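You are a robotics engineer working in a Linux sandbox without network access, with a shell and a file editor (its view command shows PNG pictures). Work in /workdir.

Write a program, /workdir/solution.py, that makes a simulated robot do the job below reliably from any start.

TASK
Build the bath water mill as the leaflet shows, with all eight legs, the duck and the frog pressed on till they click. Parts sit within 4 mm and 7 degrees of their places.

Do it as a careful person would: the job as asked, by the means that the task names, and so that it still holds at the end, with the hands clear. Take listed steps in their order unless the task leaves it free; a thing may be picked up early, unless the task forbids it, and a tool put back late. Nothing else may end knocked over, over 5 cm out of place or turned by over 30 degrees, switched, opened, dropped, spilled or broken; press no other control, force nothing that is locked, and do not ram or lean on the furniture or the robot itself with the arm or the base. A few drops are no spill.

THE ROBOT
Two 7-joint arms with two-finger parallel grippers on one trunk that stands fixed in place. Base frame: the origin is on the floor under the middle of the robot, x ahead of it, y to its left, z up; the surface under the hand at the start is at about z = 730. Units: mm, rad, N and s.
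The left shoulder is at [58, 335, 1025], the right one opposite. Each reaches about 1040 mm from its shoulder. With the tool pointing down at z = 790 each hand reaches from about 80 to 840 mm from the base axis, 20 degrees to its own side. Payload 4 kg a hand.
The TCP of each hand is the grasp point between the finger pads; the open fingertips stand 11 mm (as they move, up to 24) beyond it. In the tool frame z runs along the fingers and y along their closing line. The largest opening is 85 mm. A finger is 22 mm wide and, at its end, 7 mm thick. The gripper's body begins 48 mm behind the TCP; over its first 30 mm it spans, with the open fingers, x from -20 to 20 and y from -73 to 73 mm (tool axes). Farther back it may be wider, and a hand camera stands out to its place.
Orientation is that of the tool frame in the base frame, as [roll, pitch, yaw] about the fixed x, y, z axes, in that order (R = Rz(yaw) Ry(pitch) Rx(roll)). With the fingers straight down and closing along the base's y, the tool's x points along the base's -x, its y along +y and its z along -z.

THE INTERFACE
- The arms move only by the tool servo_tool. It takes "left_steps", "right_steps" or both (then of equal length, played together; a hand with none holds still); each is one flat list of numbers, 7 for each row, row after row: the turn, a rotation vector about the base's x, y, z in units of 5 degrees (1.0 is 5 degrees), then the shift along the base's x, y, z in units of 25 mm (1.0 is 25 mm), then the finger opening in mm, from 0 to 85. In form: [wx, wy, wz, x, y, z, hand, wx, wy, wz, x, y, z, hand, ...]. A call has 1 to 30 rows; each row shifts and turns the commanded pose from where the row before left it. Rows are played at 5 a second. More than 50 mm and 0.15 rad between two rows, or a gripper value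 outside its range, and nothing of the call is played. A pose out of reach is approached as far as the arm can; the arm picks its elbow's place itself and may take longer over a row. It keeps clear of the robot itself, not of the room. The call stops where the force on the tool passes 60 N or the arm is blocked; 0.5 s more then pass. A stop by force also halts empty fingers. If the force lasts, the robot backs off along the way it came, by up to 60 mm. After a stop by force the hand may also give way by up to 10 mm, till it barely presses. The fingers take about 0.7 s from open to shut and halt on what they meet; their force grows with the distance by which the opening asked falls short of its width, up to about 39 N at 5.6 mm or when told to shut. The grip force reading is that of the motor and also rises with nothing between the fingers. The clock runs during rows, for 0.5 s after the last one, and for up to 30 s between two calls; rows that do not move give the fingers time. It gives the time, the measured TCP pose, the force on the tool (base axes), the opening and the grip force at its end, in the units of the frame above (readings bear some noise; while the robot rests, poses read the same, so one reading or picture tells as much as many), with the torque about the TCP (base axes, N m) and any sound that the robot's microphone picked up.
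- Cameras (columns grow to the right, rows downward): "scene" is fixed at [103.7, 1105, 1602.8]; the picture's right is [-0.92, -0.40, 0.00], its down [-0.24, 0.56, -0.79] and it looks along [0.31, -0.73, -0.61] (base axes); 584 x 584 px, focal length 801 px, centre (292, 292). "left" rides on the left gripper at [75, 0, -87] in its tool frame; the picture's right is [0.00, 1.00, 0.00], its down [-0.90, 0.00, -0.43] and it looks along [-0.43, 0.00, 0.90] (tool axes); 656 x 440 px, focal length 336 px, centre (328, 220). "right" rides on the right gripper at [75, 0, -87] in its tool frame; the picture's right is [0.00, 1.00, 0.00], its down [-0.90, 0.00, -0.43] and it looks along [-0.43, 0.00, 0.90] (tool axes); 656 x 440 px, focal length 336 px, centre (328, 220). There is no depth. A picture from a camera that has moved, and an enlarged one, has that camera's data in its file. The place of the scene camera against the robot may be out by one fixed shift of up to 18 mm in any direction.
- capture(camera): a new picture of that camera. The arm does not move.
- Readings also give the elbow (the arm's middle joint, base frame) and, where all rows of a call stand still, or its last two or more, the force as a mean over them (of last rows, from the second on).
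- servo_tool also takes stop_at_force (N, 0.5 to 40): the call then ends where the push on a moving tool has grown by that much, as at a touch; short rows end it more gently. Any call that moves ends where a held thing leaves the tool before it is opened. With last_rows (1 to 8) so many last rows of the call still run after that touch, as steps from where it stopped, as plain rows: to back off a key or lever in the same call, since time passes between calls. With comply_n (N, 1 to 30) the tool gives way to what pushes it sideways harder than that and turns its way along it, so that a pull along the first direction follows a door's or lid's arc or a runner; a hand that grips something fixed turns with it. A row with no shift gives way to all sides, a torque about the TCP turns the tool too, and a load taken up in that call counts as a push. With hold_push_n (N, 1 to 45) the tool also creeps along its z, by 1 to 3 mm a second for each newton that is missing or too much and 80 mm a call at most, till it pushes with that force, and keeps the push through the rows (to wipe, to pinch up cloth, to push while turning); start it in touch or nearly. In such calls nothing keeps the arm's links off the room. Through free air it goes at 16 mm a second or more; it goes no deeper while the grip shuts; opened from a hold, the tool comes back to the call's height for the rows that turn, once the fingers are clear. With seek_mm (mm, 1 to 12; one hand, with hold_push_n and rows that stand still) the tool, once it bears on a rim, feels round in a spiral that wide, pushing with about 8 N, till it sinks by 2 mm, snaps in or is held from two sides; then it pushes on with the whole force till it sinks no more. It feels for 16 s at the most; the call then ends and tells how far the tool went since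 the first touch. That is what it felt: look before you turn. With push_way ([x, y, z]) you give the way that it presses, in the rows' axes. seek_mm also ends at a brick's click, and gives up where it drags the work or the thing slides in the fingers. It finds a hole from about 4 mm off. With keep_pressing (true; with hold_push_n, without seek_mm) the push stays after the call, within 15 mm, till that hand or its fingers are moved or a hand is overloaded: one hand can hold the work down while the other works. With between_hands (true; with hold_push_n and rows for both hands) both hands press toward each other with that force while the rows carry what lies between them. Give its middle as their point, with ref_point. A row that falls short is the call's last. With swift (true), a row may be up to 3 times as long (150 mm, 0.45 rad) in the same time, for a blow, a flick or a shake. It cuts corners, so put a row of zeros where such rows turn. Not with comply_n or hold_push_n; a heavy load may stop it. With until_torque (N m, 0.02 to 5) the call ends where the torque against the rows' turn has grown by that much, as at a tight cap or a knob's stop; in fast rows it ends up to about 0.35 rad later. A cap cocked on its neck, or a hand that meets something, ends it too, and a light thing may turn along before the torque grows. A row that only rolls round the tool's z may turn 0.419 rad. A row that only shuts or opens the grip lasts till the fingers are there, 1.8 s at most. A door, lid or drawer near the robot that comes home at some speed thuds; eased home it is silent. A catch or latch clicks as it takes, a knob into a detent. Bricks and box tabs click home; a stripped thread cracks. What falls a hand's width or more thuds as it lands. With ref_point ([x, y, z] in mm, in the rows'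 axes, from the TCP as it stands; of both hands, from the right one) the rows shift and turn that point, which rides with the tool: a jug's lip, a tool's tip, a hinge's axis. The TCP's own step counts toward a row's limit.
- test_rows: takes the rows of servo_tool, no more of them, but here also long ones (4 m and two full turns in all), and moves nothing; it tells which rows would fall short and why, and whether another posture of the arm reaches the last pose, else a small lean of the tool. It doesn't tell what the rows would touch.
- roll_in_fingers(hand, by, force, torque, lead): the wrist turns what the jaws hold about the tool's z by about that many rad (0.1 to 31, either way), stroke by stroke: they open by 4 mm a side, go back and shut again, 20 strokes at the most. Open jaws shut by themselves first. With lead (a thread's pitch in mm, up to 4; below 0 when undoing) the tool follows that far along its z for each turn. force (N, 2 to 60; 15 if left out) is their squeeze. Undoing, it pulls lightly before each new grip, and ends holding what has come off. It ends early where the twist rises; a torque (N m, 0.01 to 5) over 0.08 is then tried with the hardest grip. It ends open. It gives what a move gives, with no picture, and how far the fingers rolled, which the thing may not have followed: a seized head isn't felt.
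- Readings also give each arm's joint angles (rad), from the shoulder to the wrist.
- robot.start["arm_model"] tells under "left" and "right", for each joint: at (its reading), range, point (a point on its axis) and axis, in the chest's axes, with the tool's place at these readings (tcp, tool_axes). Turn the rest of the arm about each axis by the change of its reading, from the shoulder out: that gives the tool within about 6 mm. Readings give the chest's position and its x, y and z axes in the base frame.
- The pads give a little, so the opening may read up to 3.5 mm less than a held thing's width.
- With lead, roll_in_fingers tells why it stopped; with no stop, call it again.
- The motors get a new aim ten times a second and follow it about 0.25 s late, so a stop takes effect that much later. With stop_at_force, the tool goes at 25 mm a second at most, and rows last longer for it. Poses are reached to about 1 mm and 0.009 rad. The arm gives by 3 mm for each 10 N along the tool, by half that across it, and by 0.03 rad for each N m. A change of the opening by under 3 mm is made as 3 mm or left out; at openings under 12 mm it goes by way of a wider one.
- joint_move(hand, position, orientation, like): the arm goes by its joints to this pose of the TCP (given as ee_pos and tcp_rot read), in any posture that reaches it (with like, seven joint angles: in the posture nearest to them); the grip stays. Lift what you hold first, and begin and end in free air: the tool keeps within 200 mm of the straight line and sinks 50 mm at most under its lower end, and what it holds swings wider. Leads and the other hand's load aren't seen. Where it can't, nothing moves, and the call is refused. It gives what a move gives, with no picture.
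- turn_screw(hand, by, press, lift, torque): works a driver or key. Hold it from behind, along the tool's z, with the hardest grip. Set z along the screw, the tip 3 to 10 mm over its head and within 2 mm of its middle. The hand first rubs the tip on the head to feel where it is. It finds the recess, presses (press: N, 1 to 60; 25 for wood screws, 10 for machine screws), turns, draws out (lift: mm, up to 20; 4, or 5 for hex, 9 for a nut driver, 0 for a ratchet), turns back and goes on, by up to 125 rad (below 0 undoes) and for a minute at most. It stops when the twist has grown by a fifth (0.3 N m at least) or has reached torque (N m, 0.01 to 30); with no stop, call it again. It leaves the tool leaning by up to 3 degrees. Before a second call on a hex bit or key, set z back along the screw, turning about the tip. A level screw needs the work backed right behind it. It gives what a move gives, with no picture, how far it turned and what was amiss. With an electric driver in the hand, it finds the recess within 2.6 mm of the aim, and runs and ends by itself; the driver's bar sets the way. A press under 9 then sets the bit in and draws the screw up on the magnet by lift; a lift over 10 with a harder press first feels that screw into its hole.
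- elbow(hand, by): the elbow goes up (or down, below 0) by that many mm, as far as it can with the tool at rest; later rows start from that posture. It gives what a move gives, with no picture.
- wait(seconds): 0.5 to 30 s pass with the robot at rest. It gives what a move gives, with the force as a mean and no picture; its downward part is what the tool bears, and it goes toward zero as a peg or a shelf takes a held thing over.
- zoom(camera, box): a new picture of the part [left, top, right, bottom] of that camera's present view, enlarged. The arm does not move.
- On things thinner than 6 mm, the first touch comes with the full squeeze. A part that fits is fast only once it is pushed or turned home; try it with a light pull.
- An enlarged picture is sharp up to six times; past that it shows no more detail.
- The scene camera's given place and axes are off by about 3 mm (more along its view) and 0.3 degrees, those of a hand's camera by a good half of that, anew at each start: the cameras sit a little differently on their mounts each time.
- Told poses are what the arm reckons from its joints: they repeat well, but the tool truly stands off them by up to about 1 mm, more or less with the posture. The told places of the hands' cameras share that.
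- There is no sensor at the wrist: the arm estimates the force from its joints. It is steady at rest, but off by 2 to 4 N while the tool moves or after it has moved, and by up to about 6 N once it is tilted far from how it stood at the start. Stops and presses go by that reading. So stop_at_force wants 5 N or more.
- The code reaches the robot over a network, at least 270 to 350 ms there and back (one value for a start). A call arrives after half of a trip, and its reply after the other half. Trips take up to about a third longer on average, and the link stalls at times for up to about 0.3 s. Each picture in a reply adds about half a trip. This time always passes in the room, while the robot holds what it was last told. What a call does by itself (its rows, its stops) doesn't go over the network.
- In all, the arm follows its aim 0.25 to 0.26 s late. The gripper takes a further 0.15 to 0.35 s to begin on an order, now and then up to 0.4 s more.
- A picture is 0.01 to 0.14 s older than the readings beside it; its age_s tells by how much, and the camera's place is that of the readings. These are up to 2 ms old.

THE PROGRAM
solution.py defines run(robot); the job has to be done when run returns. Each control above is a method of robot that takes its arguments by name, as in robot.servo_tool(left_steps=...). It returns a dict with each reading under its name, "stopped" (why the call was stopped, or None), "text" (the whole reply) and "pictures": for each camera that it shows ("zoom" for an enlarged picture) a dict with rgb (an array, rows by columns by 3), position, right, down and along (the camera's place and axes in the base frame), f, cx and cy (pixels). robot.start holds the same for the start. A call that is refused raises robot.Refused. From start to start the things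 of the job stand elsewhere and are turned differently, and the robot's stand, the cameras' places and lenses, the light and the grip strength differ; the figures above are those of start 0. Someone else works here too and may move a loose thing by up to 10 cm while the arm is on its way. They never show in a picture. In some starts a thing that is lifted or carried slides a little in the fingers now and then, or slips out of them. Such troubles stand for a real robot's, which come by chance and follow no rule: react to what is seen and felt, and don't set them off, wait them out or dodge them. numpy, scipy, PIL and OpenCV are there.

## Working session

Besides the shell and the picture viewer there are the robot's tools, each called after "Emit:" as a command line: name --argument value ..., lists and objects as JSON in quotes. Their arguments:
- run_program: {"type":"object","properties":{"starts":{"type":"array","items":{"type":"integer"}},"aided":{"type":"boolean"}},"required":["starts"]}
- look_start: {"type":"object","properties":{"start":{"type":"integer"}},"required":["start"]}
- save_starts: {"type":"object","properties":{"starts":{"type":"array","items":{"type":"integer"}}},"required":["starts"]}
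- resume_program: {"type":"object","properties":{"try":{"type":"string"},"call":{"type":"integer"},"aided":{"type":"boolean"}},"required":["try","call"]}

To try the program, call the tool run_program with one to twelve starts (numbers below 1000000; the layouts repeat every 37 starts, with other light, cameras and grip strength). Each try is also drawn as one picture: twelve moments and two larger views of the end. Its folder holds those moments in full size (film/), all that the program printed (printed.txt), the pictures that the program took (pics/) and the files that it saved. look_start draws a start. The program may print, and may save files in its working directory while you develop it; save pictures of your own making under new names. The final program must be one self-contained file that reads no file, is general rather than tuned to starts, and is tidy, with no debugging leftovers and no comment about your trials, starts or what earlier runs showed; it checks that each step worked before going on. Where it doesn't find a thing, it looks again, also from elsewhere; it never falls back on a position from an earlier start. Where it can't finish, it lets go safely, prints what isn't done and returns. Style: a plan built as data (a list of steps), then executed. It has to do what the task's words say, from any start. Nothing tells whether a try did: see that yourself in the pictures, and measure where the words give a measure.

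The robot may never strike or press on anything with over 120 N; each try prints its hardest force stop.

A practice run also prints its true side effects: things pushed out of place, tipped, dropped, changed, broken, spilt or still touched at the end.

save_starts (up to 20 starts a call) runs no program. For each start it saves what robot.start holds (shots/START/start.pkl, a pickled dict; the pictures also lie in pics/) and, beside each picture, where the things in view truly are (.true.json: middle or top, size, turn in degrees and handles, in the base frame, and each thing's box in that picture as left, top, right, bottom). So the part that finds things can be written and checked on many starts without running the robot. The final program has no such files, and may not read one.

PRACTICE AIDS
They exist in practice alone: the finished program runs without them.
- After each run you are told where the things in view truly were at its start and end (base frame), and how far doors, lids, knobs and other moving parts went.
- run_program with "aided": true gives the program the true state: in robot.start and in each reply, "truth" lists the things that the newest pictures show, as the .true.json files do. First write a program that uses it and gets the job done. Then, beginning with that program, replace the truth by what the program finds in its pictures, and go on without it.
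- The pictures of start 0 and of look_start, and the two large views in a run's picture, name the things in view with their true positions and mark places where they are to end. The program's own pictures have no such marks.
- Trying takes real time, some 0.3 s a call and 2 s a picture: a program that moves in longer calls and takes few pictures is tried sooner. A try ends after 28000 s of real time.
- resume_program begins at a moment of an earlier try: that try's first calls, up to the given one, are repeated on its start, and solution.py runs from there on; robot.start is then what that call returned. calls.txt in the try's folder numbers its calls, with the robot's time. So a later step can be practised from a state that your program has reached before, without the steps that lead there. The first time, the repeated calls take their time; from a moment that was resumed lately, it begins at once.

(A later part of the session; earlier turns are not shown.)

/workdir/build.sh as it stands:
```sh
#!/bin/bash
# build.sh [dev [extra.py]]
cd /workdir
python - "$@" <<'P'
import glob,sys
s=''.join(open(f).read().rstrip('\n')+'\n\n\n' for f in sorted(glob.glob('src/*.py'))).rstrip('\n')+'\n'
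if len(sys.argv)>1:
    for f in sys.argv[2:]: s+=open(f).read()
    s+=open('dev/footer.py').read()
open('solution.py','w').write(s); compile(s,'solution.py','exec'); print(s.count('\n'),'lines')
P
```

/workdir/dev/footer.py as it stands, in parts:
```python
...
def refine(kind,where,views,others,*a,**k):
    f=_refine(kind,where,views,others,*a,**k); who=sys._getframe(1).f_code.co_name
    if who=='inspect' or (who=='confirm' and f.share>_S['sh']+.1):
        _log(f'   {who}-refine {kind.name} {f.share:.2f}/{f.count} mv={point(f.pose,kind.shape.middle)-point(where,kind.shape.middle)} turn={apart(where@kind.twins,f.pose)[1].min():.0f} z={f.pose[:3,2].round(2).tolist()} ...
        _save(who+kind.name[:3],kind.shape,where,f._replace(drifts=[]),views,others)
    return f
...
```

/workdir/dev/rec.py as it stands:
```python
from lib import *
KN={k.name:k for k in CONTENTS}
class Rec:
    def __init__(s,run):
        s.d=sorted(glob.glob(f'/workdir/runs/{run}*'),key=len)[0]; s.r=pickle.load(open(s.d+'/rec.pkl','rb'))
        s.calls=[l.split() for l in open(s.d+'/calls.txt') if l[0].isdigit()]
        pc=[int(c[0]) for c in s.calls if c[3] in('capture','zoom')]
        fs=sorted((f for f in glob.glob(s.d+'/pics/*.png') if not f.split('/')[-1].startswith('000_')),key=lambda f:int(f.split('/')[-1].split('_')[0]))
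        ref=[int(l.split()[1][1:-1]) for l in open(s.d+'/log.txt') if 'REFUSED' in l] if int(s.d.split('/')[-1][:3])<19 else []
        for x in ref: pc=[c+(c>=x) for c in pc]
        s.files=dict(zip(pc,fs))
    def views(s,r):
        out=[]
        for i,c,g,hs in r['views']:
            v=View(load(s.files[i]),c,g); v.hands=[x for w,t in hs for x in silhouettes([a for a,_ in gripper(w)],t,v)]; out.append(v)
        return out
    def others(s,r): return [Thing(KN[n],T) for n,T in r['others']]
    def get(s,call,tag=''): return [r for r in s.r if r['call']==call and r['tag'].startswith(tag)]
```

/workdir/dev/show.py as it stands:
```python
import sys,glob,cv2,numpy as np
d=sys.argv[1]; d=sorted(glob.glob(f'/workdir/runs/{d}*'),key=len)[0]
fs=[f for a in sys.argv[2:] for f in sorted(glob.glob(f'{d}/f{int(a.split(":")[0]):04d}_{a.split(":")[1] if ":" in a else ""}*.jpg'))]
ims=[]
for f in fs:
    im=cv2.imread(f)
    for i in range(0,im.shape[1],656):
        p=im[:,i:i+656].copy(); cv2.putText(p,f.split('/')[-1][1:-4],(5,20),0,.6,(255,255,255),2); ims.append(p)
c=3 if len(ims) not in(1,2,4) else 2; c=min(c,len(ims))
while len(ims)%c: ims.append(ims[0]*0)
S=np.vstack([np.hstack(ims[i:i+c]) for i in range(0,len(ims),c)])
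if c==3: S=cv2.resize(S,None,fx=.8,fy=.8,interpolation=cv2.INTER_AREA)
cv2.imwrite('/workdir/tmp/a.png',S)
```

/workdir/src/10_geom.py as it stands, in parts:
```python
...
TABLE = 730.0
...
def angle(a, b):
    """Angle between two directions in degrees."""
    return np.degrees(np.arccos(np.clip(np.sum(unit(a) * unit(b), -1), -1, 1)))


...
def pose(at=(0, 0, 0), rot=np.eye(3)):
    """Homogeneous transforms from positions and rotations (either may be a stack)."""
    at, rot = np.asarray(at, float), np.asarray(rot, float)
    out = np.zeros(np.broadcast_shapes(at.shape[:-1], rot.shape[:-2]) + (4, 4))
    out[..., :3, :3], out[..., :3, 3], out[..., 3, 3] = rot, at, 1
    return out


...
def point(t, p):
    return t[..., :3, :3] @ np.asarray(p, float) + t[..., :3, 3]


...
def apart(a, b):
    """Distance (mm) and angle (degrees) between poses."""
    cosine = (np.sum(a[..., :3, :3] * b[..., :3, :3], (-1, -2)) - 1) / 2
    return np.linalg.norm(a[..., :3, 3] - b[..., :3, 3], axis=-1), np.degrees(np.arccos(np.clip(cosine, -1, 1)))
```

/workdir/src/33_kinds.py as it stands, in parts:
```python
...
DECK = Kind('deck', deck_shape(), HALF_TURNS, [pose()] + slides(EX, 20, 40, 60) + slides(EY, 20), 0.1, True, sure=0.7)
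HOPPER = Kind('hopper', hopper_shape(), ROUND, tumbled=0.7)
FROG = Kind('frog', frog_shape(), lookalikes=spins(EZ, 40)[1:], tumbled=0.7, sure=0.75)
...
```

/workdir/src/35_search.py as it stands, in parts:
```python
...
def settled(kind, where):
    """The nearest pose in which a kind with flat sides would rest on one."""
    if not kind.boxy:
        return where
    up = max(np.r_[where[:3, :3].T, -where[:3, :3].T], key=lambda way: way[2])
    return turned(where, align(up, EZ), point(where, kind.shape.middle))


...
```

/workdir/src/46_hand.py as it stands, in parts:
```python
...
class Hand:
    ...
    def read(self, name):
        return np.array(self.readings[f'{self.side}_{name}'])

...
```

View /workdir/tmp/a.png

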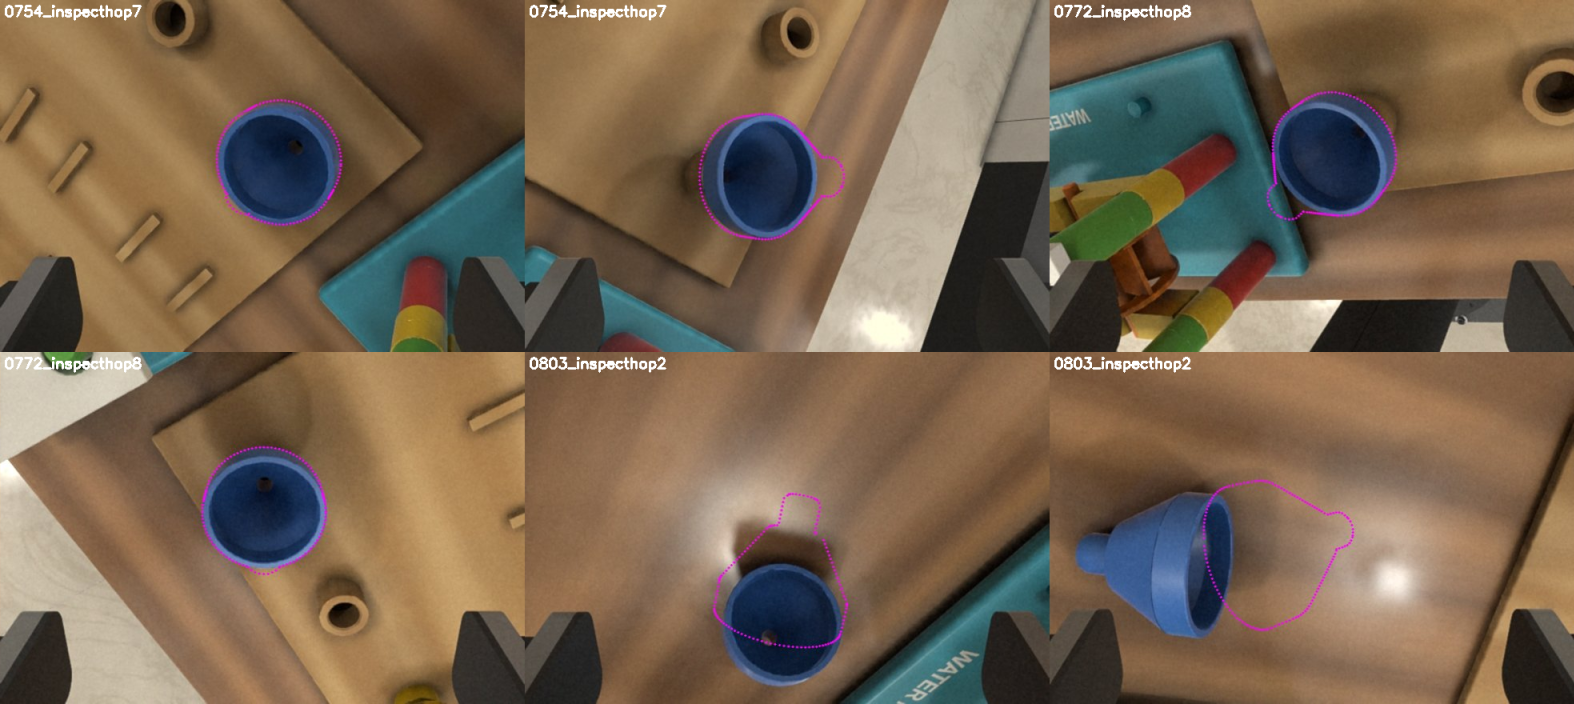

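```bash
cd /workdir; cat src/35_search.py; for d in runs/02[2346]*; do grep -h "inspect-refine" $d/log.txt | grep -v "true\[" | grep -vE "frog|duck" | awk -v d=${d#*runs/} '{for(i=1;i<=NF;i++) if ($i ~ /^0\.[0-9]+\/[0-9]+$/ && $i+0>0.4) print d,$0}' ; done | cut -c1-140 | head -30
```

```text
# ---------------------------------------------------------------- finding things

RANDOM = np.random.default_rng(0)


def spread_out(points, count):
    """An evenly spread choice of points."""
    chosen, gap = [], np.full(len(points), np.inf)
    for _ in range(count):
        chosen.append(points[gap.argmax()])
        gap = np.minimum(gap, np.linalg.norm(points - chosen[-1], axis=1))
    return np.array(chosen)


@functools.lru_cache(None)
def probes(kind):
    """Points inside a thing and points round it; for what lies flat, just above the table."""
    low, high = kind.shape.corners.min(0) - 12, kind.shape.corners.max(0) + 12
    if not kind.tumbled:
        low[2], high[2], high[0] = 6, 6, min(high[0], 150)
    points = RANDOM.uniform(low, high, (12000, 3))
    gap = kind.shape.beyond(points)
    return spread_out(points[gap < np.median(gap[gap < 0]) / 2], 50), spread_out(points[(gap > 5) & (gap < 10)], 50)


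class Votes:
    """What colours a set of views sees at each point of a lattice over the table."""
    STEP, LOW, SPREAD = 4.0, np.array([170.0, -620.0, TABLE - 2]), (860, 1360)

    def __init__(self, views, height):
        self.size = (np.array([*self.SPREAD, height]) / self.STEP).astype(int)
        self.points = (grid(*map(np.arange, self.size)) * self.STEP + self.LOW).astype('f4')
        self.views = [copy.copy(v) for v in views]
        self.labels = np.stack([v.at(self.points) for v in views])
        self.open = np.ones(self.size, bool)
        self.open[[0, -1]] = self.open[:, [0, -1]] = self.open[:, :, [0, -1]] = False

    def share(self, *colours):
        """The share of the views that see one of these colours, among those that see the point at all."""
        some = np.flatnonzero(np.any([(self.labels == c).any(0) for c in colours], 0) & self.open.ravel())
        labels = np.stack([v.at(self.points[some]) for v in self.views])
        share = np.zeros(self.size, 'f4')
        share.flat[some] = np.isin(labels, colours).sum(0) / np.maximum(np.sum(labels != DARK, 0), 2)
        return share

    def table(self):
        """The part of the table top that is in view, as a prism."""
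        labels = self.labels[:, 1::self.size[2]]
        wood = np.isin(labels, (WOOD, TAN, *PAINTS)).sum(0) > 0.7 * np.sum(labels != DARK, 0)
        wood = ndimage.binary_opening(wood.reshape(self.size[:2]), iterations=3)
        patches = ndimage.label(wood)[0]
        cells = np.argwhere(patches == np.bincount(patches[wood], minlength=1).argmax())
        corners = cells[ConvexHull(cells).vertices] * self.STEP + self.LOW[:2]
        return solid(WOOD, np.array([(*c, z) for c in corners for z in (0, 3000)]))

    def keep_over(self, table):
        self.open &= (beyond(table.planes, self.points[::self.size[2]]) < 15).reshape(*self.size[:2], 1)

    def strike_out(self, thing):
        """Takes a known thing's room and pixels out of the vote."""
        corners = apply(thing.pose, thing.shape.corners)
        low, high = (np.clip((c - self.LOW) / self.STEP, 0, self.size).astype(int)
                     for c in (corners.min(0), corners.max(0) + 2 * self.STEP))
        box = tuple(map(slice, low, high))
        self.open[box] &= thing.shape.beyond(self.points.reshape(*self.size, 3)[box], thing.pose) > 1
        for view in self.views if thing.shape.colour != TAN else ():
            mask = np.zeros(view.label.shape, 'u1')
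            for s in silhouettes(thing.shape.solids, thing.pose, view):
                cv2.fillConvexPoly(mask, np.clip(view.pixels(s.corners) + 1.5, -2e4, 2e4).astype('i4'), 1)
            mask = (cv2.dilate(mask, np.ones((7, 7), 'u1')) > 0) & (view.label == thing.shape.colour)
            view.label = np.where(mask, np.uint8(DARK), view.label)

    def guesses(self, kind, count):
        """Poses at which a kind's shape is filled with its colour and not surrounded by it, best first."""
        inner, outer = probes(kind)
        support = self.share(kind.shape.colour) ** 2
        if not kind.tumbled:
            support = ndimage.uniform_filter(self.share(kind.shape.colour) - self.share(WOOD), (3, 3, 1))
        support = support.ravel()
        strong = np.flatnonzero(support > 0.3)
        if len(strong) < 10:
            return []
        spots, weights = np.r_[inner, outer].astype('f4'), np.repeat([1 / len(inner), -0.5 / len(outer)], 50)
        strides = np.array([self.size[1] * self.size[2], self.size[2], 1])

        def score(poses):
            cells = apply((pose(0.5 - self.LOW / self.STEP, np.eye(3) / self.STEP) @ poses).astype('f4'), spots)
            return support[np.clip(cells.astype('i4'), 0, self.size - 1) @ strides] @ weights

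        n = 12000
        rot = turn(EZ, RANDOM.uniform(*kind.headings, n))
        tumbled = RANDOM.random(n) < kind.tumbled
        rot[tumbled] = Rotation.random(n, RANDOM).as_matrix()[tumbled]
        at = self.points[RANDOM.choice(strong, n)] - (rot @ inner[RANDOM.integers(50, size=n), :, None])[..., 0]
        loose = np.array([1, 1, 1, 1, 1, 1] if kind.tumbled else [0, 0, 1, 1, 1, 0])
        at[:, 2] = at[:, 2] if kind.tumbled else TABLE
        poses = pose(at, rot)
        poses = poses[np.argsort(-score(poses))[:50]]
        for size in np.geomspace(np.clip(kind.shape.reach / 8, 5, 16), 1.2, 12):
            steps = RANDOM.normal(size=(len(poses), 24, 6)) * loose * size * np.repeat([1.2 / kind.shape.reach, 1], 3)
            steps[:, 0] = 0
            rot = exp_rot(steps[..., :3].reshape(-1, 3)).reshape(-1, 24, 3, 3) @ poses[:, None, :3, :3]
            tries = pose(point(poses, kind.shape.middle)[:, None] + steps[..., 3:] - rot @ kind.shape.middle, rot)
            scores = score(tries)
            poses = tries[np.arange(len(tries)), scores.argmax(1)]
        chosen = []
        for where in poses[np.argsort(-scores.max(1))]:
            if len(chosen) < count and not any(kind.alike(where, other, 8, 30) for other in chosen):
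                chosen.append(where)
        return chosen


def seeing(views, kind, where):
    """The views that show some of a thing."""
    spots = apply(where, probes(kind)[0])
    return [v for v in views if np.mean(v.at(spots) != DARK) > 0.15]


def settled(kind, where):
    """The nearest pose in which a kind with flat sides would rest on one."""
    if not kind.boxy:
        return where
    up = max(np.r_[where[:3, :3].T, -where[:3, :3].T], key=lambda way: way[2])
    return turned(where, align(up, EZ), point(where, kind.shape.middle))


def oddness(kind, where, others):
    """A penalty for poses that are sunk into the table or into other things, upside down or on an edge."""
    shape, middle = kind.shape, point(where, kind.shape.middle)
    corners, core = apply(where, shape.corners), apply(where, probes(kind)[0])
    near = [t for t in others if kind.tumbled and t.shape.colour != TAN
            and np.linalg.norm(t.middle - middle) < shape.reach + t.shape.reach]
    depths = [-t.shape.beyond(corners, t.pose).min() for t in near if shape.reach < 40]
    sunk = max([TABLE - corners[:, 2].min()] + depths)
    shared = max((np.mean(t.shape.beyond(core, t.pose) < 0) for t in near), default=0)
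    upside_down, askew = where[2, 2] < -0.8, apart(where, settled(kind, where))[1]
    return 0.04 * max(sunk - 2.5, 0) + max(shared - 0.2, 0) + 0.06 * upside_down + 0.004 * np.clip(askew - 4, 0, 20)


def refine(kind, where, views, others, reaches=COARSE, spread=FREE):
    """The best outline fit near a pose, also trying the poses that look much the same."""
    views = seeing(views, kind, where)

    def tried(start, level=False):
        limits = np.minimum(spread, LEVEL if level else FREE) if kind.tumbled else FLAT
        found = fit(kind.shape, start, views, others, limits, reaches)
        return found._replace(share=found.share - oddness(kind, found.pose, others))

    def worth(found):
        return found.share * (found.count + 1) ** 0.3

    best = tried(where)
    for _ in range(3 if len(kind.lookalikes) else 0):
        if best.share < 0.25 or (best.share > 0.88 and len(kind.twins) > 1):
            break
        rival = max((tried(settled(kind, best.pose) @ t, kind.boxy) for t in kind.lookalikes), key=worth)
        if worth(rival) < 1.02 * worth(best):
            break
        best = rival
    return best


def search(kind, votes, views, others):
    """The best fit of a kind of thing anywhere in the views, or None."""
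    best = Fit(None, kind.sure / 2, 0)
    for _ in range(3):
        for where in votes.guesses(kind, 6):
            found = refine(kind, where, views, others)
            if found.count > 30 and found.share > best.share:
                best = found
            if best.share > kind.sure:
                return best
        if best.share > 0.75 * kind.sure:
            break
    return best if best.count else None


def front_forward(where, views):
    """Turns the base's pose round if its lettering is on the other side."""
    ways = [where, where @ pose(rot=turn(EZ, 180))]
    return max(ways, key=lambda t: sum(np.sum(v.at(apply(t, LETTERING)) == WHITE) for v in views))


026_start79 [1338 c706]    inspect-refine hopper 0.63/259 mv=[ 0.   0.6 -0.2] turn=3 z=[-0.01, 0.0, -1.0] 
026_start81 [1397 c754]    inspect-refine hopper 0.62/259 mv=[-0.5  0.2  0.1] turn=3 z=[0.01, 0.01, -1.0] 
026_start81 [1431 c772]    inspect-refine hopper 0.59/262 mv=[ 0.6  0.  -0.4] turn=3 z=[-0.0, -0.01, -1.0] 
```

```bash
cd /workdir; sed -i "s/^HOPPER = Kind('hopper', hopper_shape(), ROUND, tumbled=0.7)/HOPPER = Kind('hopper', hopper_shape(), ROUND, rolls(46, 180), 0.7)/" src/33_kinds.py; grep -n "^HOPPER" src/33_kinds.py; cd dev; cat > hp.py <<'P'
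from rec import *
import multiprocessing as mp
def one(run):
    R=Rec(run); out=[]
    for r in R.r:
        if r['kind']=='hopper' and r['tag'].startswith(('inspect','confirmhop')):
            f=refine(HOPPER,r['start'],R.views(r),R.others(r))
            out.append((run,r['call'],r['tag'],round(f.share,2),round(angle(f.pose[:3,2],r['pose'][:3,2])),point(f.pose,HOPPER.shape.middle).round()))
    return out
runs=[d.split('/')[-1] for d in sorted(glob.glob('/workdir/runs/02[2346]_*'))]
with mp.Pool(2) as P: res=sum(P.map(one,runs),[])
print(len(res))
for r in res:
    if r[4]>5: print(*r)
P
OMP_NUM_THREADS=1 python hp.py
```

```text
58:HOPPER = Kind('hopper', hopper_shape(), ROUND, rolls(46, 180), 0.7)
89
026_start77 336 inspecthop 0.76 178 [ 340. -101.  797.]
026_start79 706 inspecthop 0.81 179 [ 372. -229.  766.]
026_start81 754 inspecthop 0.85 179 [ 453. -276.  766.]
026_start81 772 inspecthop 0.81 180 [ 454. -276.  765.]
```

```bash
cd /workdir; python - <<'P'
def rep(f,a,b):
    s=open(f).read(); assert s.count(a)==1,(f,a,s.count(a)); open(f,'w').write(s.replace(a,b))
rep('src/35_search.py','''    upside_down, askew = where[2, 2] < -0.8, apart(where, settled(kind, where))[1]
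    return 0.04 * max(sunk - 2.5, 0) + max(shared - 0.2, 0) + 0.06 * upside_down + 0.004 * np.clip(askew - 4, 0, 20)
''','''    upside_down = (where[2, 2] < -0.8) * (0.2 if kind is HOPPER and corners[:, 2].min() > TABLE + 25 else 0.06)
    askew = apart(where, settled(kind, where))[1]
    return 0.04 * max(sunk - 2.5, 0) + max(shared - 0.2, 0) + upside_down + 0.004 * np.clip(askew - 4, 0, 20)
''')
P
cd dev; OMP_NUM_THREADS=1 python hp.py; grep " c336\]" ../runs/026_start77/log.txt | cut -c1-170; cd ..; python dev/show.py 026_start77 336:inspecthop
```

```text
89
026_start79 706 inspecthop 0.81 179 [ 372. -229.  766.]
026_start81 754 inspecthop 0.85 179 [ 453. -276.  766.]
026_start81 772 inspecthop 0.81 180 [ 454. -276.  765.]
[642 c336]    inspect-refine hopper 0.66/179 mv=[0.  0.3 2.6] turn=2 z=[0.0, 0.0, 1.0] true[l hopper] d=[-1.   0.8  0.9] tilt=0 yaw=-29.0
[642 c336]    inspect-refine beam 0.90/486 mv=[-1.3 -0.5  0.5] turn=0 z=[0.0, 0.0, 1.0] true[hed beam] d=[-1.4 -0.1  1.8] tilt=0 yaw=-60.0
[642 c336] MOVE beam: right beam at [339.6  28.9 748.8] z1.0 cost 0.0 w18 gap 10.0 tilt 0 lean 0 rest None
```

View /workdir/tmp/a.png

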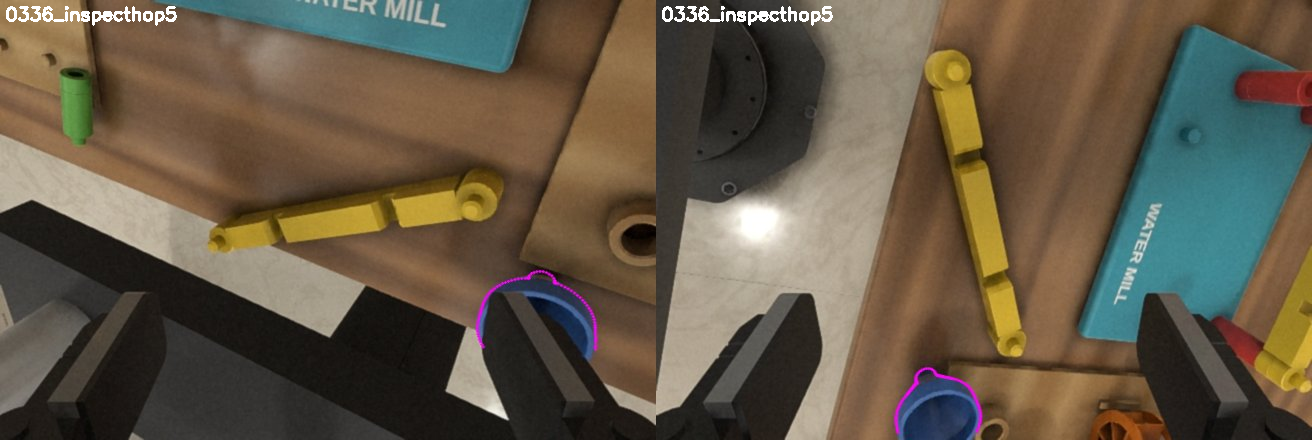

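```bash
cd /workdir; cp -r src old/src_ctx8b; ./build.sh dev; df -h /workdir | tail -1
```

```text
2145 lines
/dev/vda        252G   12G   70G  14% /
```

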